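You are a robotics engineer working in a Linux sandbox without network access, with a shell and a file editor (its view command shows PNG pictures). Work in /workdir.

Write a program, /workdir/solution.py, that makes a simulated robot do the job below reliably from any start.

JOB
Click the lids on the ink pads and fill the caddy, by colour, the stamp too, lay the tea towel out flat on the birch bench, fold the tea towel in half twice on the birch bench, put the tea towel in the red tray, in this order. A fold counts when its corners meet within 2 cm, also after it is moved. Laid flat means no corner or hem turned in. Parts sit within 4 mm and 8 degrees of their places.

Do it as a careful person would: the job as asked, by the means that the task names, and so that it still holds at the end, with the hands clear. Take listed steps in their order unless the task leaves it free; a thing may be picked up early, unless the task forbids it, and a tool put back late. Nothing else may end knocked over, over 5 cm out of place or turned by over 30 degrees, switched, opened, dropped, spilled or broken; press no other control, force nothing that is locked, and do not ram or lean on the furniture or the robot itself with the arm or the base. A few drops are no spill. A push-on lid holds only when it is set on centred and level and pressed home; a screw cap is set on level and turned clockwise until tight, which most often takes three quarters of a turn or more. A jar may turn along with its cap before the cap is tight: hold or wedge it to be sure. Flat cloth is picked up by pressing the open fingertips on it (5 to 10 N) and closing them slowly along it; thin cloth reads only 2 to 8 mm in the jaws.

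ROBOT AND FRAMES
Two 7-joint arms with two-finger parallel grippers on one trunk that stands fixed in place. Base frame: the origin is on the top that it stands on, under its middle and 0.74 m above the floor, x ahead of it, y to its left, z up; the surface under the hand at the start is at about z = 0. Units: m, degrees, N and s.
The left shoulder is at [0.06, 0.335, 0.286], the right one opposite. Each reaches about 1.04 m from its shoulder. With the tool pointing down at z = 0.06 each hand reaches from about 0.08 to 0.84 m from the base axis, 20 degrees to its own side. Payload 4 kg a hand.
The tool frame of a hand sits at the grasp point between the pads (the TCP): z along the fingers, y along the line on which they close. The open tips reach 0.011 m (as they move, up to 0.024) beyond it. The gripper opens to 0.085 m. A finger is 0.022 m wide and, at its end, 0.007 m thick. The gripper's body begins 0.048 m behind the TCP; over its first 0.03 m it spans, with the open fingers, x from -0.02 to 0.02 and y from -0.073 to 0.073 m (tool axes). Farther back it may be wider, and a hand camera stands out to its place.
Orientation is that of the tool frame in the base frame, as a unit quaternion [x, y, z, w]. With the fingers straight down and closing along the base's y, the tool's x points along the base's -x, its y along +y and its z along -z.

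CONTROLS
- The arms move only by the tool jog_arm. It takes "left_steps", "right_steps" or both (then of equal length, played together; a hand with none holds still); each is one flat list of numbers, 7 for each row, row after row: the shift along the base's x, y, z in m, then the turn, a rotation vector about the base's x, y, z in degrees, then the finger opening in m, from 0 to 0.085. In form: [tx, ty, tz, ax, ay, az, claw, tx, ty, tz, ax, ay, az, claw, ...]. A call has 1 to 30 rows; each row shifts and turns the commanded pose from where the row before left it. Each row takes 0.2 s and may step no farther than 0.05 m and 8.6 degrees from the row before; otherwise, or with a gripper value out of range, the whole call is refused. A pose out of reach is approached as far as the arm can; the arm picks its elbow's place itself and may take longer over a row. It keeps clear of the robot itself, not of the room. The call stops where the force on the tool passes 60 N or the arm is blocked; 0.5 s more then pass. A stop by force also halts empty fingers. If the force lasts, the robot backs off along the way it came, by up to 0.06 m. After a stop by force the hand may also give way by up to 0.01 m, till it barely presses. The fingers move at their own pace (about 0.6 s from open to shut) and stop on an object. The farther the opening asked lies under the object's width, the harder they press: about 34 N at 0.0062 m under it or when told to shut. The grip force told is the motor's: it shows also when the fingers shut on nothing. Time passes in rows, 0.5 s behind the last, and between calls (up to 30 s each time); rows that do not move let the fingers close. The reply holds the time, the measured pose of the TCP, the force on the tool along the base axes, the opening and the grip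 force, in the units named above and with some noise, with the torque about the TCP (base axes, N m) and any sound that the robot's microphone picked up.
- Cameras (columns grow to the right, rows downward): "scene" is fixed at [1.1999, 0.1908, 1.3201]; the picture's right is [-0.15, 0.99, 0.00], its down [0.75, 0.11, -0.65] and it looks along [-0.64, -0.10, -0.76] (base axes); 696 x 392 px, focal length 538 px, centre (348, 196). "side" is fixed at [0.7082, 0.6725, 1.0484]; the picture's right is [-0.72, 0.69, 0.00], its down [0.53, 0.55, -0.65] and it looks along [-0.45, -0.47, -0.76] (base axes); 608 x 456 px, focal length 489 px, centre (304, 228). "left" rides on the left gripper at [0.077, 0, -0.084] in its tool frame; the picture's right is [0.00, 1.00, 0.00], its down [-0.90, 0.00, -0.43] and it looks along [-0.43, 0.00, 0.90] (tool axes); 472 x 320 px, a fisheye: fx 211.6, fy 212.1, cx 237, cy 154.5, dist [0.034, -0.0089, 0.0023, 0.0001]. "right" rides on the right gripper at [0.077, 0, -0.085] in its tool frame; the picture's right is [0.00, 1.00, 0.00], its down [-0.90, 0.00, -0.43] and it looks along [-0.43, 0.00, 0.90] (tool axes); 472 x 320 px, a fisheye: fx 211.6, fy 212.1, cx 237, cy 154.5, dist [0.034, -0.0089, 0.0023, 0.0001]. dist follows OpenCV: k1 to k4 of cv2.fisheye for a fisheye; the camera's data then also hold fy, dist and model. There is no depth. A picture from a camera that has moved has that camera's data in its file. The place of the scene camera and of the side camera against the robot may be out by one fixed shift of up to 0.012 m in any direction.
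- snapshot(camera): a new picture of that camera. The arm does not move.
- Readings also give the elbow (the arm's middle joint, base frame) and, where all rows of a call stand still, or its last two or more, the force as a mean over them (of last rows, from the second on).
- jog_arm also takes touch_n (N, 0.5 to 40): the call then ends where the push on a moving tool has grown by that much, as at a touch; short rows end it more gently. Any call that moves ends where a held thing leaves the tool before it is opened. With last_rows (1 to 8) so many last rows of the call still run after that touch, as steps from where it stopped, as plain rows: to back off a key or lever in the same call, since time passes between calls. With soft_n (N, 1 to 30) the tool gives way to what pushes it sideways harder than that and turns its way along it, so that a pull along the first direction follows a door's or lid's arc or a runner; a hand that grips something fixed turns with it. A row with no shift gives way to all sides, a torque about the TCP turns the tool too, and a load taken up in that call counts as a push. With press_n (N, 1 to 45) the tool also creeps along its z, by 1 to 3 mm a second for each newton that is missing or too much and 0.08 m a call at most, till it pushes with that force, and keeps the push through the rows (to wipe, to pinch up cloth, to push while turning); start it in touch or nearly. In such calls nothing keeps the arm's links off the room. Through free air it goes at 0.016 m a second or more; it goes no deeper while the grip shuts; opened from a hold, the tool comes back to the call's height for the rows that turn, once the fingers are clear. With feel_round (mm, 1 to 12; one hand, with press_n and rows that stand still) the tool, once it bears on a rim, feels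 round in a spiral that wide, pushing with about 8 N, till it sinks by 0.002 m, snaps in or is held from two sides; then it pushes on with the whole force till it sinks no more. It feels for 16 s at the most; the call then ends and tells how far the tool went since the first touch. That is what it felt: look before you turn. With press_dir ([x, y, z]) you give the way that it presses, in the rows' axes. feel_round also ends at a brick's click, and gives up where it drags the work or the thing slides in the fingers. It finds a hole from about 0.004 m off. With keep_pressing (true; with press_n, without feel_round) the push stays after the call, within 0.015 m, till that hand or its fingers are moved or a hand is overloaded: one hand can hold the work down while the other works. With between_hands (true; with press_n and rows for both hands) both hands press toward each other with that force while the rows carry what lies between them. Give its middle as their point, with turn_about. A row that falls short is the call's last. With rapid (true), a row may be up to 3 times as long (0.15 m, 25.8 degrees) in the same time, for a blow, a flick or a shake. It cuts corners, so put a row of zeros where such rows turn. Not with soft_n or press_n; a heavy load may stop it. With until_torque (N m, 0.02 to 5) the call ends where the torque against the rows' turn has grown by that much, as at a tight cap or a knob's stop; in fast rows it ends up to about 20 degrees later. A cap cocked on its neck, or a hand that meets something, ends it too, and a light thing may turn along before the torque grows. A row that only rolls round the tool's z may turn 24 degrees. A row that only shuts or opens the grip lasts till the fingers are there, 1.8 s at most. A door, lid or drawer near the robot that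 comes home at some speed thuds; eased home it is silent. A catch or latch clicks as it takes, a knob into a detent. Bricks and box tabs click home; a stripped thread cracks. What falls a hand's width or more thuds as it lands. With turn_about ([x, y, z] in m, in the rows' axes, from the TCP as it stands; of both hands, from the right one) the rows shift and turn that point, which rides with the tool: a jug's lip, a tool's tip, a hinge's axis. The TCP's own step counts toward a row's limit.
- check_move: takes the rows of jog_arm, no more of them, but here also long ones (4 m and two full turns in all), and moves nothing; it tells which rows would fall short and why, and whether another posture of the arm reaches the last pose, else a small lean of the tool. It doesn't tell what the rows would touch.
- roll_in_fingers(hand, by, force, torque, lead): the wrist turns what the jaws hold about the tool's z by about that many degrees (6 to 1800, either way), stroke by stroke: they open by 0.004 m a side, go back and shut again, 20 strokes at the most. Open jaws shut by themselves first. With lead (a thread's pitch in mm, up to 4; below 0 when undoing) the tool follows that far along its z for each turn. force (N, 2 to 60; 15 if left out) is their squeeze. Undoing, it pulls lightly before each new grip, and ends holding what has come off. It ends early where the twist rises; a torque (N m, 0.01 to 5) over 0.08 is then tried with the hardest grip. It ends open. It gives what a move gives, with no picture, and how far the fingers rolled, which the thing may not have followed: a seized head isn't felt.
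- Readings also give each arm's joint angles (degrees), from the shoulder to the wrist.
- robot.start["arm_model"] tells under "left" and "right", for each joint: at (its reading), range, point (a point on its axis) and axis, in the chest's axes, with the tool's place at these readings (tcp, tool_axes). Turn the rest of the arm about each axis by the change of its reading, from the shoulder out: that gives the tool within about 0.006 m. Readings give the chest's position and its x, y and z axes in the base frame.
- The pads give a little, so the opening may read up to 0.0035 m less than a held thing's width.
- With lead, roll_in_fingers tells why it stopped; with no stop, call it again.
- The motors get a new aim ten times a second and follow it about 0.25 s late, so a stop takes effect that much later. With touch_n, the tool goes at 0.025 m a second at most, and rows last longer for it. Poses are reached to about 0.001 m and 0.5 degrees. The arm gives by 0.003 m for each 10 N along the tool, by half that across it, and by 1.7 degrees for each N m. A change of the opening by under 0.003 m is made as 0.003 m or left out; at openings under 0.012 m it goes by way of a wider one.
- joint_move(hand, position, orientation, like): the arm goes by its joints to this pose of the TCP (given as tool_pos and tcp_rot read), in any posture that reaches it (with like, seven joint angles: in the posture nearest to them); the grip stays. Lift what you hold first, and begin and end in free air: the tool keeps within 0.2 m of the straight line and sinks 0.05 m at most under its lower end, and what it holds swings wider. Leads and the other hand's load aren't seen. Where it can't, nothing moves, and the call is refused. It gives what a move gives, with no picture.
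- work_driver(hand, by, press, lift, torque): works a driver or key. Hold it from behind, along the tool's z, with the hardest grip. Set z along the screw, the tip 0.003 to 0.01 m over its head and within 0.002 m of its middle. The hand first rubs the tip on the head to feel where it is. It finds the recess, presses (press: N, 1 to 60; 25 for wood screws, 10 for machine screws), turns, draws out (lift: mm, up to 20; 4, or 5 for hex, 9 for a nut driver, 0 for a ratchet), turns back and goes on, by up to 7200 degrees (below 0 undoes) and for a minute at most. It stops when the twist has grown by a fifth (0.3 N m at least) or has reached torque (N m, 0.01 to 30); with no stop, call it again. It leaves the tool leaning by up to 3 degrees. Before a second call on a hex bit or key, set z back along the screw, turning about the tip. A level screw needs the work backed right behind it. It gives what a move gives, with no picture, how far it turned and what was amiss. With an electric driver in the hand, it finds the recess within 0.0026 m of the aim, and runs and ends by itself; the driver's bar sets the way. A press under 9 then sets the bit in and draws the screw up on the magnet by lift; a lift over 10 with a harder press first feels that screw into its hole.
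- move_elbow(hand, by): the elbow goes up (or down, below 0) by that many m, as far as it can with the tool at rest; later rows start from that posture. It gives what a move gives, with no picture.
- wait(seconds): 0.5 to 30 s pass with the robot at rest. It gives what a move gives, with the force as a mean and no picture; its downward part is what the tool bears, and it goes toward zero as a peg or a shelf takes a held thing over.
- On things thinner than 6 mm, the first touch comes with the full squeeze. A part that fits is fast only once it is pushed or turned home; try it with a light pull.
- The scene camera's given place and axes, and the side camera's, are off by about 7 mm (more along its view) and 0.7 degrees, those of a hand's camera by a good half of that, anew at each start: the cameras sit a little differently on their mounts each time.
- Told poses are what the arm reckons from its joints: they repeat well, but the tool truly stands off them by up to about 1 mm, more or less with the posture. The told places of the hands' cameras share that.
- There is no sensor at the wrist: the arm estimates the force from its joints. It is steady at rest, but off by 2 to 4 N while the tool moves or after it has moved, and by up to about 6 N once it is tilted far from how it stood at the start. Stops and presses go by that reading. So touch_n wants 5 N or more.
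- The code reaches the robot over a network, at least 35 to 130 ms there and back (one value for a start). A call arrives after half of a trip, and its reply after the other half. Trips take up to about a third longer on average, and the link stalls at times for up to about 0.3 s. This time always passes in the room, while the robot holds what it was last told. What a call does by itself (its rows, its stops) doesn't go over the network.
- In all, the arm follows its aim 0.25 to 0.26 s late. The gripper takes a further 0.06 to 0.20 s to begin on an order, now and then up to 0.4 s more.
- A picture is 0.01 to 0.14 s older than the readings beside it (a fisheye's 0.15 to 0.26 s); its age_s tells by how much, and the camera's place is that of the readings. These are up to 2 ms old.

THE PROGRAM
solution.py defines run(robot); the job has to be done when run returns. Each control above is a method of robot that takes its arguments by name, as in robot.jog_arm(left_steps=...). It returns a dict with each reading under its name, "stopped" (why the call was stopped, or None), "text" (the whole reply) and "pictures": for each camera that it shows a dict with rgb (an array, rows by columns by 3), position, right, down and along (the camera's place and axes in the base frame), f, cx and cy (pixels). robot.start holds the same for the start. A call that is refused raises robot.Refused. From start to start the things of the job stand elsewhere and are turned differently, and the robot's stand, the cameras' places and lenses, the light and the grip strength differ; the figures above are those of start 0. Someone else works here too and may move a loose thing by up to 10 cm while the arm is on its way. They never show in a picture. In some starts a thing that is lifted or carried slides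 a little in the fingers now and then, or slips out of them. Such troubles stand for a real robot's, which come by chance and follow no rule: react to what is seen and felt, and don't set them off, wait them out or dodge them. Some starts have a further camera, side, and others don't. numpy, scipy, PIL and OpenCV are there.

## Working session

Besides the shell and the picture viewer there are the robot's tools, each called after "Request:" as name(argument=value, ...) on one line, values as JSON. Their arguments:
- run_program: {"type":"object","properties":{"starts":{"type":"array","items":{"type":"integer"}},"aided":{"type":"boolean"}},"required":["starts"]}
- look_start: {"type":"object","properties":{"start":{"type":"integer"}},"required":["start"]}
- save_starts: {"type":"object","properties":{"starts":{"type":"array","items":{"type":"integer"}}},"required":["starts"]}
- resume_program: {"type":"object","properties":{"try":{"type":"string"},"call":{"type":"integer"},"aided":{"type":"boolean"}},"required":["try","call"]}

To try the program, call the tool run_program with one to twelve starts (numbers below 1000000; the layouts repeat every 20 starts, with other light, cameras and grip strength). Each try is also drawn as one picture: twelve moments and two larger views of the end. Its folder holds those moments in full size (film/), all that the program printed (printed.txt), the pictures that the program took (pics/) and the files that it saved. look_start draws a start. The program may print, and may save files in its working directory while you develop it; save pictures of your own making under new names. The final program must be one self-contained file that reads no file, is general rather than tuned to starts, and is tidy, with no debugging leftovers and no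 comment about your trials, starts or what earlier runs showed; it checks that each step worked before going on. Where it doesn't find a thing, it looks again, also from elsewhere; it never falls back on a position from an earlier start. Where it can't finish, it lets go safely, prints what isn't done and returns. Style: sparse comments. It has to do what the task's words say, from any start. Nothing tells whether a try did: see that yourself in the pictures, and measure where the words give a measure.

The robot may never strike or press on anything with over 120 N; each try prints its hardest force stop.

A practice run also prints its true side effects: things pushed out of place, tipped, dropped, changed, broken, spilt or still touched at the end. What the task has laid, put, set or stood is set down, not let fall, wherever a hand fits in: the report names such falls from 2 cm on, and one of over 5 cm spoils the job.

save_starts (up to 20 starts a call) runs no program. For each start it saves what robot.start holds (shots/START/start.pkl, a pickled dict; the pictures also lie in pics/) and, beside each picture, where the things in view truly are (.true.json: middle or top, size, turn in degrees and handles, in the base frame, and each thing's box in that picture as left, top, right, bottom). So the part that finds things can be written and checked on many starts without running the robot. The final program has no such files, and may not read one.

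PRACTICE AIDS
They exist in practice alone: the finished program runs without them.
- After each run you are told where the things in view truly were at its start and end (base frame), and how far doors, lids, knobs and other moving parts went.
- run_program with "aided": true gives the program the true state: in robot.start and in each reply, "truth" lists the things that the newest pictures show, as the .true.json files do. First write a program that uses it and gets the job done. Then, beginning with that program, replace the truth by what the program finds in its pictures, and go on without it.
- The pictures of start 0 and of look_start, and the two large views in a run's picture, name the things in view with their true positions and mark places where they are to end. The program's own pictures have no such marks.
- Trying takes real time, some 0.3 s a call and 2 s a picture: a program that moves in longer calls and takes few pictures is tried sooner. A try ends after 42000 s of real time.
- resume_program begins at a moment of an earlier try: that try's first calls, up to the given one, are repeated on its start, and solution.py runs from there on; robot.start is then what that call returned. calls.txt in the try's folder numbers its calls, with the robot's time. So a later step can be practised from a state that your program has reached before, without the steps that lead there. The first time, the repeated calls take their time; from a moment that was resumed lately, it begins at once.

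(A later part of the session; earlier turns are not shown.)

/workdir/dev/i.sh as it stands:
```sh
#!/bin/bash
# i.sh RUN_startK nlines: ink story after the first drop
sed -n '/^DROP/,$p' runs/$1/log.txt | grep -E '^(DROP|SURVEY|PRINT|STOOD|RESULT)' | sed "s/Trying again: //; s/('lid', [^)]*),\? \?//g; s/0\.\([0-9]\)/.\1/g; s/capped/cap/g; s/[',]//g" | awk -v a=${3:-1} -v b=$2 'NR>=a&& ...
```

```bash
cd /workdir && cp exp/final_069.py solution.py && cat src/d_ink.py
```

```text
# ---------------------------------------------------------------- lids, pads and stamp

LID_SEAT = 0.02             # a lid's rim above the foot of its pad
CARRY_HEIGHT = 0.064        # of the lowest point, clear of the stamp
LOW_HEIGHT = 0.03           # likewise, clear of the caddy
GRIPS = {"lid": (0.037, 0.0025), "pad": (0.036, 0.007), "capped": (0.037, 0.013), "stamp": (0.025, 0.025)}

# The camera ahead of and inward of the board's middle, its height, yaw and lean.
STATIONS = [(-0.12, 0.0, 0.27, 25, 20), (-0.03, 0.09, 0.28, 80, 5), (0.08, -0.04, 0.28, 80, 15), (-0.02, -0.09, 0.26, 30, 0)]


class InkJob:
    def __init__(self, arms, bench):
        if bench.board is None:
            raise Trouble("the ink board is not in sight")
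        self.arms, self.bench = arms, bench
        self.hand = "left" if bench.board.centre[1] > 0 else "right"
        self.parts, self.wells, self.filled, self.upset = [], [], set(), set()
        self.surveys = 0
        self.held = None

    # Looking

    def pictures(self, hand, stations):
        views = []
        self.arms.claw[hand] = OPEN
        for ahead, inward, height, yaw, lean in stations:
            xy = self.bench.board.centre + [ahead, -SIDE[self.hand] * inward]
            self.arms.go({hand: [lens_pose(xy, height, down(SIDE[hand] * yaw, lean))]}, settle=1)
            views.append(self.arms.look(hand))
        return views

    def calibrate(self):
        """Find how each hand camera sits on its mount, from several views of the parts."""
        tours = {OTHER[self.hand]: [(-0.065, 0.1, 0.3, 0, 10), (-0.015, 0.04, 0.23, 90, 30),
                                    (0.065, 0.09, 0.24, 180, 5), (0.005, 0.12, 0.21, 225, -10), (0.0, 0.22, 0.28, 180, 20)],
                 self.hand: [(-0.055, 0.1, 0.24, 90, -5), (0.075, 0.0, 0.25, 190, -5),
                             (0.035, -0.04, 0.22, 45, 20), (-0.055, 0.0, 0.34, 20, 10), *STATIONS[::-1]]}
        for hand, stations in tours.items():
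            self.bench.park(OTHER[hand])
            views, wood = self.pictures(hand, stations), self.bench.wood[hand]
            mount = rough_mount(views, wood, self.bench.board.centre)
            self.bench.see_board(hand, max(views, key=lambda v: v.pos[2]))
            found = find_parts(views, wood, self.bench.board)
            level = [p for p in found if p.kind != "well" and self.bench.board.depth(p.xy) > 0.007]
            level += self.wells_among(found)
            for part in level:
                part.pose[2:] = CADDY_TOP if part.kind == "well" else BOARD_TOP, 0, 0
            self.arms.mount[hand] = fit(views, level, 2, (3, 2), mount) if len(level) > 4 else mount
        self.wells = self.wells_among(found)

    def wells_among(self, parts):
        wells = [p for p in parts if p.kind == "well" and self.bench.board.margins(p.xy).max() > 0
                 and self.bench.board.depth(p.xy) > -0.13 and abs(p.foot[2] - CADDY_TOP) < 0.012]
        return list({w.colour: w for w in reversed(wells)}.values())

    def find_wells(self):
        middle = np.mean([w.xy for w in self.wells] or [self.bench.board.centre], axis=0)
        ahead, inward = (middle - self.bench.board.centre) * [1, -SIDE[self.hand]]
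        for height in (0.24, 0.28, 0.21):
            views = self.pictures(self.hand, [(ahead + 0.04, inward + s, height, 25, 25) for s in (-0.04, 0.04)])
            wells = self.wells_among(find_parts(views, self.bench.wood[self.hand], self.bench.board))
            if len(wells) < len(COLOURS):
                continue
            plan = Plan(views[0], np.mean([w.xy for w in wells], axis=0), 0.1, CADDY_TOP, 0.001)
            radius = np.hypot(*(np.indices((51, 51)) - 25))
            outer, inner = np.abs(radius - 21.5) < 1.5, np.abs(radius - 16.5) < 1.5
            rims = cv2.filter2D(np.log(plan.rgb.mean(-1) + 10), -1, outer / outer.sum() - inner / inner.sum())
            rims[grown(~plan.clear, 25)] = 0
            apart = np.min([np.linalg.norm(plan.xy - w.xy, axis=-1) for w in wells], axis=0)
            rims[(apart < 0.045) | (Box(np.array([w.xy for w in wells])).depth(plan.xy) < -0.02)] = 0
            wells.append(Part("well", "plain", at(plan.xy.reshape(-1, 2)[np.argmax(rims)], CADDY_TOP)))
            for well in wells:
                well.pose[2] = CADDY_TOP
            fit(views, wells, 2)
            if wells[-1].score > 0.4:
                self.wells = wells
                self.bench.caddy = Box(np.array([w.xy for w in wells]))
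                return
        raise Trouble("the caddy's five wells were not found")

    def survey(self):
        """Find all loose parts anew, each time from somewhere a little else; look farther for those that rolled off."""
        self.surveys += 1
        self.parts, wanted = [], {w.colour for w in self.wells}
        dx, dy = min(0.01 * self.surveys, 0.07) * heading(137.0 * self.surveys)
        for inward in (0.0, 0.3, -0.17):
            views = self.pictures(self.hand, [(x + dx, y + dy + inward, z, yaw, lean) for x, y, z, yaw, lean in STATIONS])
            if self.surveys > 1 and not inward:
                self.follow_caddy(find_parts(views, self.bench.wood[self.hand], self.bench.board))
            found = find_parts(views, self.bench.wood[self.hand], self.bench.board, self.wells, self.upset)
            self.add([p for p in found if p.colour in wanted])
            for well in self.wells:
                if well.colour in self.upset and not inward:
                    self.search_caddy(views, well)
            for colour in sorted(wanted):
                if colour in self.upset or not self.in_order(colour):
                    for part in [p for p in self.parts if p.colour == colour and p in found][:3]:
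                        self.inspect(part)
            wanted = {c for c in self.upset - self.filled if sum(1 + (p.height > 0.03) for p in self.parts if p.colour == c) < 2}
            if not wanted:
                break
        self.filled -= {p.colour for p in self.parts if p.kind != "lid" and p.score > 0.55}
        self.upset = {w.colour for w in self.wells if not self.in_order(w.colour)} - self.filled

    def search_caddy(self, views, well):
        part = find_on_caddy(views, self.bench.wood[self.hand], well.colour, self.wells, self.filled)
        if part and all(p.score < part.score for p in self.parts if p.colour == well.colour):
            self.parts = [p for p in self.parts if p.colour != well.colour]
            if part.sunk and norm(part.xy - well.xy) < 0.004:
                self.filled.add(well.colour)
            else:
                self.parts.append(part)

    def add(self, found):
        taken = [w.xy for w in self.wells if w.colour in self.filled] + [p.middle[:2] for p in self.parts]
        self.parts += [p for p in found if p.kind != "well" and not p.sunk and all(norm(p.middle[:2] - xy) > 0.015 for xy in taken)]
        self.parts.sort(key=lambda p: -p.score)

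    def in_order(self, colour):
        kinds = sorted("fallen" if isinstance(p, Fallen) else p.kind for p in self.parts if p.colour == colour)
        return not kinds if colour in self.filled else kinds in (["lid", "pad"], ["capped"], ["stamp"])

    def follow_caddy(self, parts):
        """The caddy is loose: move the wells to where their colours now show in the same pattern."""
        old, fits = np.array([complex(*w.xy) for w in self.wells]), []
        for trio in map(list, itertools.combinations(range(len(COLOURS)), 3)):
            seen = [[complex(*p.xy) for p in parts if p.colour == self.wells[k].colour] for k in trio]
            pattern = old - old[trio].mean()
            for new in itertools.product(*seen):
                places = np.mean(new) + pattern * np.exp(1j * np.angle(np.vdot(pattern[trio], new)))
                fits += [places] * int(np.abs(places[trio] - new).max() < 0.002)
        if fits and np.abs(np.median(fits, axis=0) - old).max() > 0.003:
            for well, place in zip(self.wells, np.median(fits, axis=0)):
                well.pose[:2] = place.real, place.imag
            self.bench.caddy = Box(np.array([w.xy for w in self.wells]))

    def inspect(self, part):
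        """Tell a doubtful part from close, slanting views."""
        stations = []
        for yaw in (60, 180, 300):
            lens = part.middle[:2] - 0.12 * heading(SIDE[self.hand] * yaw)
            stations.append((*(lens - self.bench.board.centre) * [1, -SIDE[self.hand]], 0.18, yaw, -20))
        views = self.pictures(self.hand, stations)
        found = find_parts(views, self.bench.wood[self.hand], self.bench.board, self.wells, self.upset & {part.colour})
        self.parts.remove(part)
        self.add([p for p in found if norm((p.middle - part.middle)[:2]) < 0.02])

    def on_edge(self, part):
        return -0.021 < self.bench.board.depth(part.xy) < 0.007

    def the(self, kind, colour):
        return next((p for p in self.parts if (p.kind, p.colour) == (kind, colour)), None)

    def check(self, part, rotation):
        """Hover beside the part and take its place once more."""
        z = CARRY_HEIGHT + TIP if self.held is None else LOW_HEIGHT - rotation.apply(self.held[1])[2]
        lens, sight = rotation.apply(LENS), rotation.apply([-0.25, 0.0, 1.0])
        hover = at(part.foot - lens - sight * (part.foot[2] + part.height - z - lens[2]) / sight[2], z)
        if self.held is None:
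            self.travel(hover, rotation)
        else:
            self.carry(hover + rotation.apply(self.held[1]), rotation, part.xy)
        view, before = self.arms.look(self.hand), part.xy.copy()
        fit([view], [part], 2, (7, 4, 2))
        top = view.project(part.place(np.array([[[x, y, part.height] for x in (-0.01, 0, 0.01) for y in (-0.01, 0, 0.01)]])))
        tinted = part.colour == "plain" or sample(paints(view.rgb, self.bench.wood[self.hand])[part.colour], top).mean() > 0.1
        if part.score < (0.27 if tinted and part.kind != "well" else 0.55) or norm(part.xy - before) > 0.007:
            raise Trouble(f"the {part.colour} {part.kind} is not where it was")
        return view

    # Handling

    def travel(self, position, rotation):
        above = [(at(p, max(p[2], CARRY_HEIGHT + 0.07)), r) for p, r in (self.arms.aim[self.hand], (position, rotation))]
        self.arms.go({self.hand: above + [(position, rotation)]}, settle=1)

    def carry(self, goal, rotation, *onward):
        """Keep the held part low and take it round the others; where that can't be done, over them."""
        (part, foot, _), board = self.held, self.bench.board
        start, goal, before = self.held_foot()[:2], goal[:2], self.arms.aim[self.hand][1]
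        others = [p.middle[:2] for p in self.parts if p is not part] + [w.xy for w in self.wells if w.colour in self.filled]
        high = CARRY_HEIGHT + 0.002 * max(0.0, norm(yaw_and_tilt(before)[1]) - 30)

        def height(*stops):
            way = np.concatenate(np.linspace(stops[:-1], stops[1:], 25))
            free = not self.upset and board.depth(way).min() > 0 and np.linalg.norm(way[:, None] - others, axis=-1).min() > 0.05
            return LOW_HEIGHT if free else high

        bends = board.centre + list(itertools.product(*(np.arange(-h, h, 0.015) for h in board.half - 0.02))) @ board.axes
        bend = min([start] + [b for b in bends if not on_caddy(b, self.wells)],
                   key=lambda b: norm(b - start) * height(start, b) ** 2 + norm(goal - b) * height(b, goal, *onward) ** 2)
        first, second = height(start, bend), height(bend, goal, *onward)
        stops = (start, first, before), (bend, first, rotation), (bend, second, rotation), (goal, second, rotation)
        self.arms.go({self.hand: [(at(xy, z) - r.apply(foot), r) for xy, z, r in stops]}, speed=0.15, settle=1)

    def room(self, xy, yaw, width, skip):
        """Free space round the open fingers."""
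        frame = np.array([heading(yaw), heading(yaw + 90)])
        others = [(p.middle[:2], 0.02) for p in self.parts if p not in skip]
        others += [(w.xy, 0.02 * (w.colour in self.filled) if on_caddy(xy, self.wells) else 0.032)
                   for w in self.wells if norm(w.xy - xy) > 0.03]
        return min(norm(np.maximum(np.abs(frame @ (p - xy)) - [0.012, width / 2 + 0.018], 0)) - r for p, r in others)

    def best_turn(self, part, foot, lean, skip, along=None):
        """The handiest orientation with this lean for the part standing at foot, or None."""
        options = []
        for yaw in range(-180, 180, 10):
            rotation = down(yaw, lean)
            if reachable(self.hand, *tip_pose(foot, foot[2] + 0.01, rotation)):
                cost = abs(wrap(yaw - SIDE[self.hand] * 30)) / 90 - 400 * min(self.room(foot[:2], yaw, GRIPS[part.kind][0], skip), 0.01)
                options.append((cost + (0 if along is None else 3 * abs(heading(yaw) @ along)), yaw))
        return down(min(options)[1], lean) if options else None

    def turns(self, part, foot, skip=()):
        board = self.bench.board
        along = board.axes[np.argmax(board.margins(part.xy))] if self.on_edge(part) else None
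        for lean in (0, 10, 20, 28):
            take = self.best_turn(part, part.foot, lean, [part], along)
            give = self.best_turn(part, foot, lean, [part, *skip])
            if take is not None and give is not None:
                return take, give
        raise Trouble(f"the {part.colour} {part.kind} is out of reach")

    def pick(self, part, rotation):
        width, height = GRIPS[part.kind]
        self.arms.claw[self.hand] = width + 0.016
        self.check(part, rotation)
        ground = BOARD_TOP if self.on_edge(part) else part.foot[2]
        self.take(part, at(part.place(UP * (height + 0.005)), ground), height, width, rotation)

    def take(self, part, foot, height, width, rotation):
        arms, hand = self.arms, self.hand
        position, _ = tip_pose(foot, foot[2] + height - 0.001 + 0.011 * norm(rotation.apply(UP)[:2]), rotation)
        arms.follow({hand: [(at(position, arms.aim[hand][0][2]), rotation), (position + UP * 0.025, None)]}, settle=1)
        if arms.move(hand, position, rotation, touch_n=9, speed=0.025)["stopped"] or norm(arms.pos(hand) - position) > 0.003:
            raise Trouble(f"the fingers did not get round the {part.colour} {part.kind}")
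        self.clamp(part, foot, width, LOW_HEIGHT - foot[2])

    def clamp(self, part, foot, width, lift):
        arms, hand = self.arms, self.hand
        arms.grip(hand, width - 0.009, hold=1)
        if abs(arms.gap(hand) - width + 0.001) > 0.004:
            arms.grip(hand, width + 0.016)
            raise Trouble(f"the {part.colour} {part.kind} is not in the fingers")
        self.held = part, arms.rot(hand).inv().apply(foot - arms.pos(hand)) * [1, 0, 1], width
        arms.shift(hand, UP * lift, speed=0.15)
        self.still_held()

    def still_held(self):
        part, _, width = self.held
        if self.arms.gap(self.hand) < width - 0.006:
            self.held = None
            raise Trouble(f"the {part.colour} {part.kind} slipped out of the fingers")

    def held_foot(self):
        return self.arms.pos(self.hand) + self.arms.rot(self.hand).apply(self.held[1])

    def check_hold(self, view):
        self.still_held()
        part = Part(self.held[0].kind, self.held[0].colour, self.held_foot())
        fit([view], [part], 2, (9, 5, 3))
        if norm(part.foot - self.held_foot()) > (0.003 if part.score > 0.62 else 0.006):
            raise Trouble(f"the {part.colour} {part.kind} slid in the fingers")

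    def lower(self, foot, rotation, slow):
        """Bring the held part down on foot, the last stretch by touch; tells how far above it stopped."""
        arms, hand = self.arms, self.hand
        position = foot - rotation.apply(self.held[1])
        arms.move(hand, at(position, arms.aim[hand][0][2]), rotation, speed=0.12)
        arms.move(hand, position + UP * slow, rotation, speed=0.1, settle=1)
        self.still_held()
        arms.move(hand, position - UP * 0.0015, rotation, touch_n=7, speed=0.01)
        return self.held_foot()[2] - foot[2]

    def bring(self, foot, rotation, slow):
        self.carry(foot, rotation)
        self.lower(foot, rotation, slow)

    def press(self, force, rows=4, **options):
        still = [np.r_[np.zeros(6), self.arms.claw[self.hand]]] * rows
        return self.arms.rows({self.hand: still}, press_n=force, press_dir=[0, 0, -1], **options)

    def rise(self):
        position = self.arms.aim[self.hand][0]
        self.arms.move(self.hand, at(position, max(position[2], CARRY_HEIGHT + TIP)), speed=0.15)

    def let_go(self):
        arms, hand = self.arms, self.hand
        if arms.force(hand)[2] > 6:
            arms.shift(hand, UP * 0.0003 * (arms.force(hand)[2] - 3))
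        arms.grip(hand, self.held[2] + 0.012)
        self.held = None
        self.rise()

    def free_spot(self, part):
        board = self.bench.board
        spots = board.centre + np.dstack(np.meshgrid(*[np.arange(-0.3, 0.3, 0.005)] * 2)).reshape(-1, 2)
        depth = board.depth(spots)
        room = np.min([np.linalg.norm(spots - p.middle[:2], axis=1) for p in self.parts if p is not part]
                      + [np.linalg.norm(spots - w.xy, axis=1) - 0.02 for w in self.wells], axis=0)
        merit = np.minimum(room, 0.065) - 0.05 * np.linalg.norm(spots - part.xy, axis=1) - 0.01 * (depth < 0)
        merit -= (depth > -0.035) & (depth < 0.022) | (depth < -0.05) | (spots[:, 0] > board.corners()[:, 0].max())
        merit -= np.linalg.norm(spots - SHOULDER[self.hand][:2], axis=1) < 0.28
        best = np.argmax(merit)
        return at(spots[best], BOARD_TOP * (depth[best] > 0))

    def set_level(self, part):
        spot = self.free_spot(part)
        take, give = self.turns(part, spot)
        self.pick(part, take)
        self.bring(spot, give, 0.016)
        self.let_go()
        part.pose[:] = *spot, 0, 0

    def clear_spot(self, part):
        """On the board, with room beside it for a hand that leans far outward."""
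        others = [p.middle[:2] for p in self.parts if p is not part] + [w.xy for w in self.wells]
        spots = self.bench.board.centre + list(itertools.product((0.03, 0.005, 0.06), (0.0, -0.035, 0.035, -0.07, 0.07)))
        reach = [[0, SIDE[self.hand] * y] for y in (0.0, 0.06, 0.12)]
        return at(max(spots, key=lambda s: min(0.12, *(norm(s + r - p) for r in reach for p in others))), BOARD_TOP)

    def stand_up(self, part):
        """Bring a fallen part to a clear spot and turn it upright there, a quarter turn with each grip."""
        arms, hand, width, lying = self.arms, self.hand, 0.0365, part.toward is not None
        spot, yaw = self.clear_spot(part), SIDE[hand] * 90
        if lying:
            around = 180 * (abs(wrist_roll(hand, part.middle, down(part.toward + 180))) > 155)
            take = eased(hand, part.middle, down(part.toward + 180 + around))[1]
        else:
            around, take = 0, self.turns(part, spot)[0]
        arms.claw[hand] = width + 0.016
        self.check(part, take)
        collar, perched = part.place(UP * 0.009), on_caddy(part.middle, self.wells)
        self.take(part, at(collar, part.ground), collar[2] - part.ground - (0.005 if lying else 0.002), width, take)
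        self.bring(spot, down(yaw + around) * down(yaw_and_tilt(take)[0]).inv() * take, 0.012)
        before, after = down(yaw, -30), down(yaw, 62)
        for grip, ahead in () if around or perched else ((part.height - 0.009, 0.018), (0.013, 0.009))[lying:]:
            arms.grip(hand, width + 0.008)
            self.held = None
            arms.go({hand: [tip_pose(spot, BOARD_TOP + grip + up, before) for up in (0.003, 0.0)]}, spin=20, settle=2)
            self.clamp(part, spot + [0, SIDE[hand] * ahead, grip], width, 0.02)
            arms.go({hand: [tip_pose(spot, BOARD_TOP + 0.035, after)]}, spin=30)
            self.lower(spot, after, 0.01)
        self.let_go()

    def put_down(self):
        if self.held is not None:
            part, spot = self.held[0], self.free_spot(self.held[0])
            lean = norm(yaw_and_tilt(self.arms.aim[self.hand][1])[1])
            try:
                turn = self.best_turn(part, spot, lean, [part])
                self.bring(spot, self.arms.aim[self.hand][1] if turn is None else turn, 0.02)
                self.let_go()
            except Trouble:
                self.held = None
        self.rise()

    def cap(self, lid, pad):
        arms, hand = self.arms, self.hand
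        take, give = self.turns(lid, pad.foot + UP * LID_SEAT, [pad])
        self.pick(lid, take)
        self.check_hold(self.check(pad, give))
        seat, snaps = pad.foot + UP * LID_SEAT, arms.snaps
        if self.lower(seat, give, 0.012) > 0.005:
            self.press(12, feel_round=4)
        if self.held_foot()[2] - seat[2] > 0.005:
            raise Trouble(f"the {lid.colour} lid did not go over its pad")
        if arms.snaps == snaps:
            self.press(20)
        self.let_go()
        self.parts.remove(lid)
        for force in (30, 45):
            if arms.snaps == snaps:
                arms.claw[hand] = 0.008
                top = tip_pose(seat, seat[2] + lid.height + 0.004, give)
                arms.move(hand, top[0] + UP * 0.02, give)
                arms.move(hand, *top, speed=0.04)
                self.press(force, rows=8)
                self.rise()

    def stow(self, part, well):
        floor = well.foot - UP * WELL_DEPTH
        take, give = self.turns(part, floor)
        self.pick(part, take)
        self.check_hold(self.check(well, give))
        floor = well.foot - UP * WELL_DEPTH
        if self.lower(floor, give, WELL_DEPTH + 0.005) > 0.003:
            self.press(9, feel_round=4)
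        if self.held_foot()[2] - floor[2] > 0.003:
            raise Trouble(f"the {part.colour} {part.kind} did not go into its well")
        self.let_go()
        self.parts.remove(part)
        self.filled.add(well.colour)

    # The job

    def next_steps(self):
        todo = [p for p in self.parts if p is self.the(p.kind, p.colour) and p.colour not in self.filled]
        fallen = [(self.stand_up, p) for p in todo if isinstance(p, Fallen)]
        ready = [w for w in self.wells if w.colour not in self.filled and all(p.colour != w.colour for _, p in fallen)]
        ready.sort(key=lambda w: w.xy[0])
        tilted = [(self.set_level, p) for p in todo
                  if not isinstance(p, Fallen) and (self.on_edge(p) or norm(p.tilt) > 8 or on_caddy(p.xy, self.wells))]
        lids = [(self.cap, self.the("lid", w.colour), self.the("pad", w.colour)) for w in ready]
        loose = [(self.stow, self.the("stamp" if w.colour == "plain" else "capped", w.colour), w) for w in ready]
        return tilted or list(filter(all, lids)) or list(filter(all, loose)) or fallen[:1]

    def run(self):
        for _ in range(24):
            self.survey()
            if len(self.filled) == len(self.wells):
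                return
            try:
                for step, *things in self.next_steps():
                    step(*things)
            except Trouble as trouble:
                print(f"Trying again: {trouble}.")
                self.upset.add(things[0].colour)
                self.put_down()
        raise Trouble("wells still empty: " + ", ".join(w.colour for w in self.wells if w.colour not in self.filled))
```

```bash
cd /workdir && cat src/b_sight.py; cat exp/drop3.py
```

```text
# ---------------------------------------------------------------- seeing the round parts

COLOURS = ("red", "green", "blue", "orange")
BOARD_TOP = 0.006
CADDY_TOP = 0.02
WELL_DEPTH = 0.008
SHAPES = {  # radius and height of each ring, mm
    "pad": [(18, 0), (18, 19.5), (14.5, 20), (14.5, 25.5), (11.5, 28.5)],
    "lid": [(18.1, 0), (18.3, 12.5), (16, 13.8), (9, 15.2), (2, 16)],
    "capped": [(18, 0), (18.3, 32.5), (16, 33.8), (9, 35.2), (2, 36)],
    "stamp": [(18, 0), (18, 13), (8, 16), (8, 28), (12.1, 36), (12.1, 46), (8, 50)],
    "well": [(19.1, 0)],
}
SPOKES = np.c_[heading(np.arange(0, 360, 10)).T, np.zeros(36)]


def chroma(rgb, blur=0.8):
    """Log ratios red/green and green/blue."""
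    return -np.diff(np.log(cv2.GaussianBlur(rgb, (0, 0), blur) + 4.0), axis=-1)


def sample(image, pixels):
    pixels = np.float32(pixels)
    return cv2.remap(np.float32(image), pixels[..., 0], pixels[..., 1], cv2.INTER_LINEAR)


def disc(radius):
    return cv2.getStructuringElement(cv2.MORPH_ELLIPSE, (2 * radius + 1,) * 2)


def opened(mask, radius):
    return cv2.morphologyEx(np.uint8(mask), cv2.MORPH_OPEN, disc(radius)) > 0


def closed(mask, radius):
    return cv2.morphologyEx(np.uint8(mask), cv2.MORPH_CLOSE, disc(radius)) > 0


def grown(mask, radius):
    return cv2.dilate(np.uint8(mask), disc(radius)) > 0


def outlines(mask):
    return [c[:, 0] for c in cv2.findContours(np.uint8(mask), cv2.RETR_EXTERNAL, cv2.CHAIN_APPROX_NONE)[0]]


def wood_tone(view):
    """The commonest chroma on the bench in front of the robot."""
    spots = np.dstack(np.meshgrid(np.arange(0.15, 0.5, 0.004), np.arange(-0.5, 0.5, 0.004), 0.0))
    pixels = view.project(spots)
    tones = sample(chroma(view.rgb, 1.5), pixels)[sample(view.clear, pixels) > 0.99]
    seeds = tones[::len(tones) // 200 + 1]
    near = np.linalg.norm(tones - seeds[:, None], axis=-1) < 0.045
    return np.median(tones[near[np.argmax(near.sum(1))]], axis=0)


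def paints(rgb, wood):
    a, b = np.moveaxis(chroma(rgb) - wood, -1, 0)
    red = (a > 0.2) & (b < 0.25 * a - 0.22)
    orange = ~red & ((a > 0.19 + 0.42 * np.maximum(b, 0)) | (a > 0.1) & (b > 0.2 + 0.8 * a))
    return {"red": red, "orange": orange,
            "green": (a < -0.42) & (b > -0.15),
            "blue": (a < -0.22) & (b < -0.45),
            "plain": ~red & ~orange & (a - 0.45 * b > 0.04),
            "yellow": (b > 0.2) & ~orange & (a > -0.42),
            "tray": (a > 0.1) & (a - b > 0.33) & (b < 0.1),
            "board": (a < -0.185) & (a > -0.4) & (b < -0.03) & (b > -0.33)}


class Part:
    """A turned thing; its pose is the middle of its foot and its tilt vector in radians."""

    def __init__(self, kind, colour, foot, tilt=(0.0, 0.0)):
        self.kind, self.colour = kind, colour
        self.pose = np.r_[foot, tilt].astype(float)
        self.rings = np.array(SHAPES[kind], float) / 1000
        self.height = self.rings[-1, 1]
        self.sunk = 0.0
        self.score = 0.0

    @property
    def foot(self):
        return self.pose[:3]

    @property
    def xy(self):
        return self.pose[:2]

    @property
    def tilt(self):
        return np.degrees(at(self.pose[3:], 0.0))

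    @property
    def middle(self):
        return self.place(UP * self.height / 2)

    @property
    def ground(self):
        """The height of its lowest point."""
        tilt = norm(self.pose[3:])
        return self.foot[2] - np.max(self.rings @ [abs(np.sin(tilt)), -np.cos(tilt)])

    def place(self, points):
        return self.foot + points @ cv2.Rodrigues(at(self.pose[3:], 0.0))[0].T

    def silhouette(self, view):
        """Own points that lie on the outline in this view, and their normals in the picture."""
        points = np.concatenate([SPOKES * r + UP * z for r, z in self.rings if z >= self.sunk])
        eye = turned(-self.tilt).apply(view.pos - self.foot)
        levels = np.union1d(self.rings[:, 1], np.arange(0, self.height, 0.002))
        along = (levels - eye[2]) / (points[:, 2:] - eye[2])
        crossing = np.linalg.norm(eye[:2] + along[..., None] * (points[:, None, :2] - eye[:2]), axis=-1)
        points = points[np.all(crossing > np.interp(levels, *self.rings.T[::-1]) - 1e-4, axis=1)]
        pixels = view.project(self.place(points))
        tangent = view.project(self.place(points + 0.01 * np.cross(UP, points))) - pixels
        normals = tangent[:, ::-1] * [-1, 1]
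        return points, normals / np.maximum(np.linalg.norm(normals, axis=1, keepdims=True), 1e-9)


class Fallen(Part):
    """A part on its side, with its top toward that bearing, or with none, on its head."""

    def __init__(self, kind, colour, spot, toward=None):
        super().__init__(kind, colour, np.zeros(3))
        tilt = np.radians(180 if toward is None else 100 if kind == "stamp" else 90)
        self.pose[3:] = tilt * heading((toward or 0) + 90)
        self.pose[:3] = at(spot - self.middle, spot[2] - self.ground)

    @property
    def toward(self):
        return bearing(self.middle - self.foot) if norm(self.tilt) < 150 else None

    def silhouette(self, view):
        rings = view.project(self.place(np.array([SPOKES * r + UP * z for r, z in self.rings])))
        origin = rings.min((0, 1)) - 1
        cells = np.int32(8 * (rings - origin) + 0.5)
        mask = np.zeros(cells.max((0, 1))[::-1] + 8, np.uint8)
        for pair in zip(cells, cells[1:]):
            cv2.fillConvexPoly(mask, cv2.convexHull(np.concatenate(pair)), 1)
        line = outlines(mask)[0] / 8 + origin
        step = len(line) // 80 + 1
        normals = (np.roll(line, -step, 0) - np.roll(line, step, 0))[::2 * step, ::-1] * [-1, 1]
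        points = view.pos + view.rays(line[::2 * step]) * norm(self.middle - view.pos)
        return turned(-self.tilt).apply(points - self.foot), normals / np.linalg.norm(normals, axis=1, keepdims=True)

    def contrast(self, view, light, dark, facing=-1.0):
        """How much brighter it is along one ring than along another."""
        sides = SPOKES @ unit(turned(-self.tilt).apply(view.pos - self.middle))
        rings = np.array([SPOKES[sides >= min(facing, sides.max())] * r + UP * z for r, z in (light, dark)]) / 1000
        return -np.median(np.diff(np.log(10 + sample(view.rgb.mean(-1), view.project(self.place(rings)))), axis=0))

    def shading(self, views):
        """The outline hardly tells the ends apart; a lid's bright rim, a flat foot or the dark seam does."""
        if self.kind == "lid" and self.toward is None:
            return min(np.median([self.contrast(v, (17, 0), (13, 0)) for v in views]) - 0.2, 0.15)
        if self.kind == "capped" and self.toward is None:
            return 0.04 if max(self.contrast(v, (6, 0), (14.5, 0)) for v in views) < 0.04 else -0.4
        if self.kind == "capped":
            return np.clip(2 * np.mean([self.contrast(v, (18, 16.7), (18, 19.3), 0.4) for v in views]), -0.1, 0.1)
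        return 0.06 if self.kind == "stamp" and self.toward is not None else -0.03


def edges_along(view, pixels, normals, span, shade=0.1):
    """Where the colour outside has half given way along the normals; which are found, and which in view."""
    steps = np.arange(span + 2, -span - 2.1, -0.5)
    spots = pixels[:, None] + normals[:, None] * steps[:, None]
    beside = normals[:, None, ::-1] * [-1, 1]
    colours = np.mean([sample(view.rgb, spots + k * beside) for k in (-1, 0, 1)], axis=0)
    colours = np.log(ndimage.gaussian_filter1d(colours, 1.0, axis=1, mode="nearest") + 10)
    change = colours - colours[:, :3].mean(1, keepdims=True)
    change -= (1 - shade) * change.mean(-1, keepdims=True)
    change = np.linalg.norm(change, axis=-1)
    level = 0.5 * np.minimum(change.max(1), 0.6)
    first = np.maximum(np.argmax(change > level[:, None], axis=1), 1)
    inner, outer = (change[np.arange(len(first)), first - k] for k in (0, 1))
    offset = steps[first] + 0.5 * (inner - level) / np.maximum(inner - outer, 1e-6)
    visible = np.all(sample(view.clear, spots) > 0.99, axis=1)
    return offset, visible & (level > 0.03) & (np.abs(offset) < span), visible


def solve(misfit, start, scale):
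    """A few robust Gauss-Newton steps."""
    x = np.array(start, float)
    for _ in range(3):
        r = misfit(x)
        slope = np.array([misfit(x + d) - r for d in np.eye(len(x)) * 1e-6]).T / 1e-6
        step, weight = 0 * x, np.ones(len(r))
        for _ in range(8):
            step = np.linalg.solve(slope.T * weight @ slope + np.eye(len(x)), -slope.T * weight @ r)
            weight = 1 / (1 + ((r + slope @ step) / scale) ** 2)
        x += step
    return x, misfit(x)


def fit(views, parts, free, spans=(5, 3, 2), mount=None):
    """Pull the parts' outlines onto the edges in the views; with a mount, correct that too."""
    for span in spans:
        marks, visible, poses = [], np.zeros(len(parts)), [p.pose.copy() for p in parts]
        for (i, part), view in itertools.product(enumerate(parts), views):
            points, normals = part.silhouette(view)
            pixels = view.project(part.place(points))
            shade = 1.0 if part.kind == "well" else 0.4 if 0.009 < part.ground < 0.024 else 0.1
            offset, good, seen = edges_along(view, pixels, normals, span, shade)
            marks.append((i, view, points[good], normals[good], (pixels + normals * offset[:, None])[good]))
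            visible[i] += seen.sum()

        def misfit(x):
            for k, part in enumerate(parts):
                part.pose[:free] = x[k * free:(k + 1) * free]
            for view in views if mount is not None else ():
                view.remount(x[-6:])
            gaps = [np.sum((v.project(parts[k].place(p)) - q) * n, 1) for k, v, p, n, q in marks]
            return np.concatenate(gaps + [(p.pose - q) * [200, 200, 200, 4, 4] for p, q in zip(parts, poses)])

        start = np.concatenate([p.pose[:free] for p in parts] + ([] if mount is None else [mount]))
        x, rest = solve(misfit, start, 0.25 * span)
        mount = None if mount is None else x[-6:]
    owner = np.concatenate([np.full(len(m[2]), m[0]) for m in marks])
    for i, part in enumerate(parts):
        part.score = float(np.sum(np.exp(-(rest[:len(owner)][owner == i] / 0.9) ** 2)) / max(visible[i], 20))
    return mount


def blobs(view, wood, colours, sides):
    """Colour and middle pixel of each patch as large as an ink pad; in glare, orange shows only on the side."""
    found, masks = [], paints(view.rgb, wood)
    for colour in colours:
        for line in outlines(closed(opened(masks[colour], 1), 1)):
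            hull = cv2.moments(cv2.convexHull(line))
            if hull["m00"] < 40 or not view.clear[line[:, 1], line[:, 0]].all() or line[:, 1].min() == 0:
                continue
            middle = np.array([hull["m10"], hull["m01"]]) / hull["m00"]
            spot = view.on_plane(middle, 0.017)
            radius = 0.018 * view.f[0] / norm(spot - view.pos)
            if sample(masks["yellow"], middle + 2 * radius * SPOKES[None, :, :2]).mean() > 0.3:
                continue
            if 0.4 < hull["m00"] / (np.pi * radius ** 2) < 2.6 and cv2.contourArea(line) > 0.5 * hull["m00"]:
                found.append((colour, middle))
            elif sides and colour == "orange" and 0.5 < cv2.minEnclosingCircle(line)[1] / radius < 1.3:
                found.append((colour, view.project(spot + at(unit((spot - view.pos)[:2]) * 0.014, 0.003))))
    return found


def sightings(views, wood, colours, centre, apart, sides=False):
    """Patches near the centre, grouped across the views: colour, place, [(view, pixel)]."""
    groups = []
    for view in views:
        for colour, pixel in blobs(view, wood, colours, sides):
            spot = view.on_plane(pixel, 0.03 if colour == "plain" else 0.017)
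            if norm(spot[:2] - centre) > 0.36:
                continue
            near = [g for g in groups if g[0] == colour and norm(g[1] - spot) < apart and g[2][-1][0] is not view]
            if near:
                near[0][2].append((view, pixel))
            else:
                groups.append((colour, spot, [(view, pixel)]))
    return groups


def rough_mount(views, wood, centre):
    groups = [g for g in sightings(views, wood, COLOURS, centre, 0.025) if len(g[2]) > 2]
    if len(groups) < 4:
        raise Trouble("too few ink pads in view to check the camera")

    def misfit(x):
        for view in views:
            view.remount(x[-6:])
        gaps = [view.project(x[3 * k:3 * k + 3]) - pixel for k, g in enumerate(groups) for view, pixel in g[2]]
        return np.r_[np.ravel(gaps), x[-6:] * 100]

    return solve(misfit, np.r_[np.ravel([g[1] for g in groups]), np.zeros(6)], 1.0)[0][-6:]


def resting_poses(board, xy):
    """The foot heights and tilts that a part can have there: on the board, beside it or on its edge."""
    depth, across = float(board.depth(xy)), board.axes[np.argmin(board.margins(xy))]
    outward = across * np.sign((xy - board.centre) @ across)
    leaning = (0.005, np.radians(16.0) * np.cross(UP, at(outward, 0.0))[:2])
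    return [(BOARD_TOP, (0, 0))] * (depth > -0.008) + [(0.0, (0, 0))] * (depth < -0.012) + [leaning] * (-0.026 < depth < 0.008)


def vacant(views, well):
    part = Part("well", well.colour, well.foot)
    fit(views, [part], 2, (3,))
    return part


def seated(views, colour, well):
    part = Part("stamp" if colour == "plain" else "capped", colour, well.foot - UP * WELL_DEPTH)
    part.sunk = WELL_DEPTH
    fit(views, [part], 2, (3,))
    return part


def on_caddy(spot, wells):
    return any(norm(spot[:2] - well.xy) < 0.045 for well in wells)


def fallen_fits(views, kind, colour, spot):
    """On the caddy a part may dip into a well at any slant; elsewhere it rests flat."""
    parts, perched = [Fallen(kind, colour, spot)], spot[2] > BOARD_TOP
    for toward in range(0, 360, 45):
        part = Fallen(kind, colour, spot, toward)
        fit(views, [part], 2, (7,))
        fit(views, [part], 5, (6, 4, 3))
        parts.append(part if perched else Fallen(kind, colour, at(part.middle, spot[2]), bearing(part.middle - part.foot)))
    for part in parts:
        fit(views, [part], 5 if perched else 2)
        part.score += part.shading(views) - 0.1 * perched
    return [p for p in parts if norm(p.tilt) > 35 and abs(p.ground - spot[2]) < 0.013]


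def find_on_caddy(views, wood, colour, wells, filled):
    """The best fit of a part that stands on the caddy or in a well, where colour doesn't set it off."""
    kind, box = "stamp" if colour == "plain" else "capped", Box(np.array([w.xy for w in wells]))
    masks = [paints(view.rgb, wood)[colour] for view in views]

    def possible(part):
        tint = sum(sample(m, v.project(part.middle + SPOKES[None] * 0.01)).mean() for m, v in zip(masks, views))
        return (tint > 1 or colour == "plain") and all(norm(part.xy - w.xy) > 0.03 for w in wells if w.colour in filled)

    spots = box.centre + list(itertools.product(*(np.arange(-h, h, 0.008) for h in box.half + 0.03))) @ box.axes
    seeds = list(filter(possible, (Part(kind, colour, at(xy, CADDY_TOP)) for xy in spots)))
    for part in seeds:
        fit(views, [part], 2, (6, 4))
    found = [seated(views, colour, well) for well in wells]
    for part, free in itertools.product(sorted(seeds, key=lambda p: -p.score)[:12], (2, 5)):
        found.append(Part(kind, colour, part.foot))
        fit(views, found[-1:], free, (4, 3, 2))
        found[-1].score -= 0.06 * (free == 5)
    empties = [vacant(views, well) for well in wells]
    found = [p for p in found if p.score > max([0.46] + [w.score for w in empties if norm(w.xy - p.xy) < 0.012])
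             and 0.008 < p.ground < 0.024 and possible(p)]
    return max(found, key=lambda p: p.score, default=None)


def find_parts(views, wood, board, wells=None, upset=()):
    """Pads, lids and the stamp, and the wells that are empty; parts of the upset colours may have fallen over."""
    found = []
    for well in wells or ():
        empty, full = vacant(views, well), seated(views, well.colour, well)
        found.append(full if full.score > empty.score + 0.08 else empty)
        found[-1].score += 0.15
    for colour, spot, seen in sightings(views, wood, COLOURS + ("plain",), np.mean([v.pos[:2] for v in views], 0), 0.018, True):
        view, pixel = min(seen, key=lambda s: s[0].rays(s[1])[2])
        for kind in ["stamp"] if colour == "plain" else ["pad", "lid", "capped"] + ["well"] * (wells is None):
            half = SHAPES[kind][-1][1] / 2000
            poses = [(CADDY_TOP, (0, 0))] if kind == "well" else resting_poses(board, view.on_plane(pixel, half + 0.005)[:2])
            for (z, tilt), free in [(p, 2) for p in poses] + [(poses[0], 5)] * (kind != "well"):
                part = Part(kind, colour, np.zeros(3), tilt)
                part.pose[:3] = at(view.on_plane(pixel, z + half) - part.middle, z)
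                fit(views, [part], 2, (5,))
                fit(views, [part], free, (4, 3, 2)[free == 2:])
                part.score -= 0.2 * (free == 5)
                if norm(part.xy - spot[:2]) < 0.03 and -0.004 < part.foot[2] < 0.035:
                    found.append(part)
            xy = view.on_plane(pixel, 0.02)[:2]
            rests = [at(xy, z) for z in {BOARD_TOP * (board.depth(xy) > margin) for margin in (-0.01, 0.01)}]
            if on_caddy(view.on_plane(pixel, 0.035), wells or ()):
                rests.append(at(view.on_plane(pixel, 0.035), CADDY_TOP - WELL_DEPTH / 2))
            for rest in rests if colour in upset else ():
                found += fallen_fits(views, kind, colour, rest)
    parts = []
    for part in sorted(found, key=lambda p: -p.score):
        if part.score > 0.42 and all(norm(part.middle[:2] - p.middle[:2]) > 0.025 for p in parts):
            parts.append(part)
    masks = [paints(view.rgb, wood) for view in views]
    for part in parts:
        if part.kind not in ("stamp", "well") and not part.sunk:
            spots = part.middle + np.array([SPOKES * r for r in (0.005, 0.01, 0.014)])
            part.colour = max(COLOURS, key=lambda c: sum(sample(m[c] & v.clear, v.project(spots)).sum() for m, v in zip(masks, views)))
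    return parts

_rng=np.random.default_rng(); _DROPPED=set(); _carry=InkJob.carry; _rows=Arms.rows; _D=[]
def _drop_rows(a,rows,**k):
    if _D:
        h,w=_D.pop(); r=[x.copy() for x in rows[h]]; i=int(len(r)*_rng.random()**0.6)
        p=a.aim[h][0]+np.sum(r[:i+1],0)[:3]
        for x in r[i:]: x[6]=w+0.002
        out=_rows(a,{h:r},**k); a.grip(h,w-0.009,hold=1); log('DROP at',np.round(p*1000),_C[0]); return out
    return _rows(a,rows,**k)
Arms.rows=_drop_rows
_go=Arms.go; _IN=[]
def _lgo(a,paths,**k):
    if _IN: log('ROUTE',_IN[0][0].kind,_IN[0][0].colour,[np.round((p+r.apply(_IN[0][1]))*1000).astype(int).tolist() for p,r in list(paths.values())[0]],[round(yaw_and_tilt(r)[0]) for p,r in list(paths.values())[0]][:2]); _IN.clear()
    return _go(a,paths,**k)
Arms.go=_lgo
def _drop_carry(s,goal,rotation,*onward):
    key=(s.held[0].kind,s.held[0].colour); _IN.append(s.held)
    if onward and key not in _DROPPED and not s.upset:
        _DROPPED.add(key)
        if _rng.random()<(0.2 if key[0]=='lid' else 0.6): _D.append((s.hand,s.held[2])); log('DROP',key)
    _carry(s,goal,rotation,*onward)
InkJob.carry=_drop_carry
_sv=InkJob.survey; _BAD=[0]
def _survey(s):
    _BAD[0]=_BAD[0]+1 if s.upset and len(_DROPPED)==_BAD[-1] else 0; _BAD.append(len(_DROPPED))
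    if _BAD[0]>4: raise Trouble('too many surveys')
    _sv(s)
InkJob.survey=_survey
def run(robot):
    a=Arms(robot); b=Bench(a); i=InkJob(a,b); i.calibrate(); i.find_wells()
    try: i.run(); log('RESULT ok')
    except Trouble as e: log('RESULT',e)
```

```bash
cd /workdir && for k in 66 69 70 71; do echo == $k; dev/i.sh 071_start$k 30; done
```

```text
== 66
DROP (cap orange)
DROP at [ 282. -279.  102.] 133
PRINT the orange cap slipped out of the fingers.
SURVEY 143 229.0 r.cap:.90 p.stamp:.79 b.cap:.77 g.cap:.74 o.cap:.69  
SURVEY 163 266.4 r.cap:.76 p.stamp:.70 g.cap:.66 o.cap:.59 b.cap:.59  
DROP (stamp plain)
DROP at [ 398. -328.   79.] 171
PRINT the plain stamp slipped out of the fingers.
SURVEY 189 313.5 r.cap:.88 o.cap:.81 b.cap:.79 g.cap:.71 p.stamp:.64  
DROP (cap green)
DROP at [ 327. -409.  101.] 198
PRINT the green cap slipped out of the fingers.
SURVEY 208 347.0 r.cap:.88 p.stamp:.84 b.cap:.74 o.cap:.70 g.cap:.57  [(pad [.284 -.347 .033] 74) ]
PRINT the green cap is not in the fingers.
SURVEY 231 401.5 p.stamp:.83 r.cap:.81 b.cap:.77 o.cap:.74 g.cap>-172:.69*  [(pad [.286 -.345 .033] 75) ]
PRINT the red well is not where it was.
SURVEY 288 508.2 r.cap:.76 b.cap:.72 g.cap:.56 op [(pad [.286 -.345 .033] 75) ]
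PRINT the green cap is not in the fingers.
SURVEY 312 56.8 r.cap:.85 b.cap:.75 g.cap>-172:.69* op [(pad [.286 -.343 .033] 75) ]
PRINT the red well is not where it was.
SURVEY 352 653.2 b.cap:.88 r.cap:.67 g.cap>-172:.64* op [(pad [.286 -.343 .033] 75) ]
PRINT the red well is not where it was.
RESULT too many surveys
== 69
DROP 
DROP at [ 469. -372.   78.] 139
PRINT the orange lid slipped out of the fingers.
SURVEY 164 323.0 r.pad:.87 g.lid:.86 b.pad:.86 b.lid:.84 p.stamp:.78 r.lid:.78 o.pad:.72 g.pad:.72 o.lid:.53  
DROP 
DROP at [ 468. -349.   89.] 194
PRINT the green lid slipped out of the fingers.
SURVEY 220 432.3 b.lid:.84 r.pad:.80 r.lid:.79 b.pad:.71 p.stamp:.71 o.cap:.68 g.pad:.64 g.lid:.56  
PRINT the fingers did not get round the green lid.
SURVEY 249 497.7 r.pad:.89 b.pad:.82 b.lid:.81 r.lid:.78 o.cap:.74 p.stamp:.71 g.pad:.61 g.lid:.58  
PRINT the fingers did not get round the green lid.
SURVEY 279 548.4 r.pad:.86 b.lid:.82 r.lid:.78 b.pad:.76 p.stamp:.72 o.cap:.65  
SURVEY 346 666.0 r.cap:.82 p.stamp:.76 b.cap:.74 o.cap:.70  
SURVEY 429 799.4 g.lid:.64 opbr 
RESULT too many surveys
== 70
DROP (cap orange)
DROP at [ 341. -273.  102.] 201
PRINT the orange cap slipped out of the fingers.
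SURVEY 236 41.1 r.cap:.75 b.cap:.70 g.cap:.69 p.stamp:.69 o.lid:.51  
SURVEY 319 559.8 o.lid:.55 pbrg 
SURVEY 354 652.5 o.lid:.52 pbrg 
SURVEY 385 723.2 o.lid:.58 pbrg 
SURVEY 427 821.5 o.lid:.55 pbrg 
RESULT too many surveys
== 71
DROP (cap green)
DROP at [ 482. -333.   68.] 209
PRINT the green cap slipped out of the fingers.
SURVEY 226 37.8 b.cap:.76 r.cap:.75 p.stamp:.71 g.cap:.71 o.cap:.60  
DROP (cap orange)
DROP at [ 282. -278.  102.] 235
PRINT the orange cap slipped out of the fingers.
SURVEY 245 401.6 r.cap:.80 b.cap:.75 g.cap:.74 p.stamp:.73 o.cap:.79  [(pad [.285 -.279 .032] 28) ]
PRINT the orange cap is not in the fingers.
SURVEY 260 43.8 b.cap:.78 r.cap:.75 p.stamp:.73 g.cap:.70 o.cap:.67  [(pad [.285 -.278 .033] 30) ]
PRINT the orange cap is not in the fingers.
SURVEY 275 463.0 r.cap:.79 b.cap:.71 p.stamp:.70 g.cap:.69 o.cap:.59  
PRINT the orange cap is not in the fingers.
SURVEY 290 496.9 b.cap:.85 r.cap:.77 g.cap:.66 p.stamp:.65 o.cap:.74  [(pad [.285 -.279 .032] 26) ]
PRINT the orange cap is not in the fingers.
SURVEY 305 529.4 b.cap:.90 p.stamp:.74 g.cap:.73 r.cap:.66 o.cap:.70  [(pad [.285 -.278 .032] 27) ]
PRINT the orange cap is not in the fingers.
RESULT too many surveys
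```

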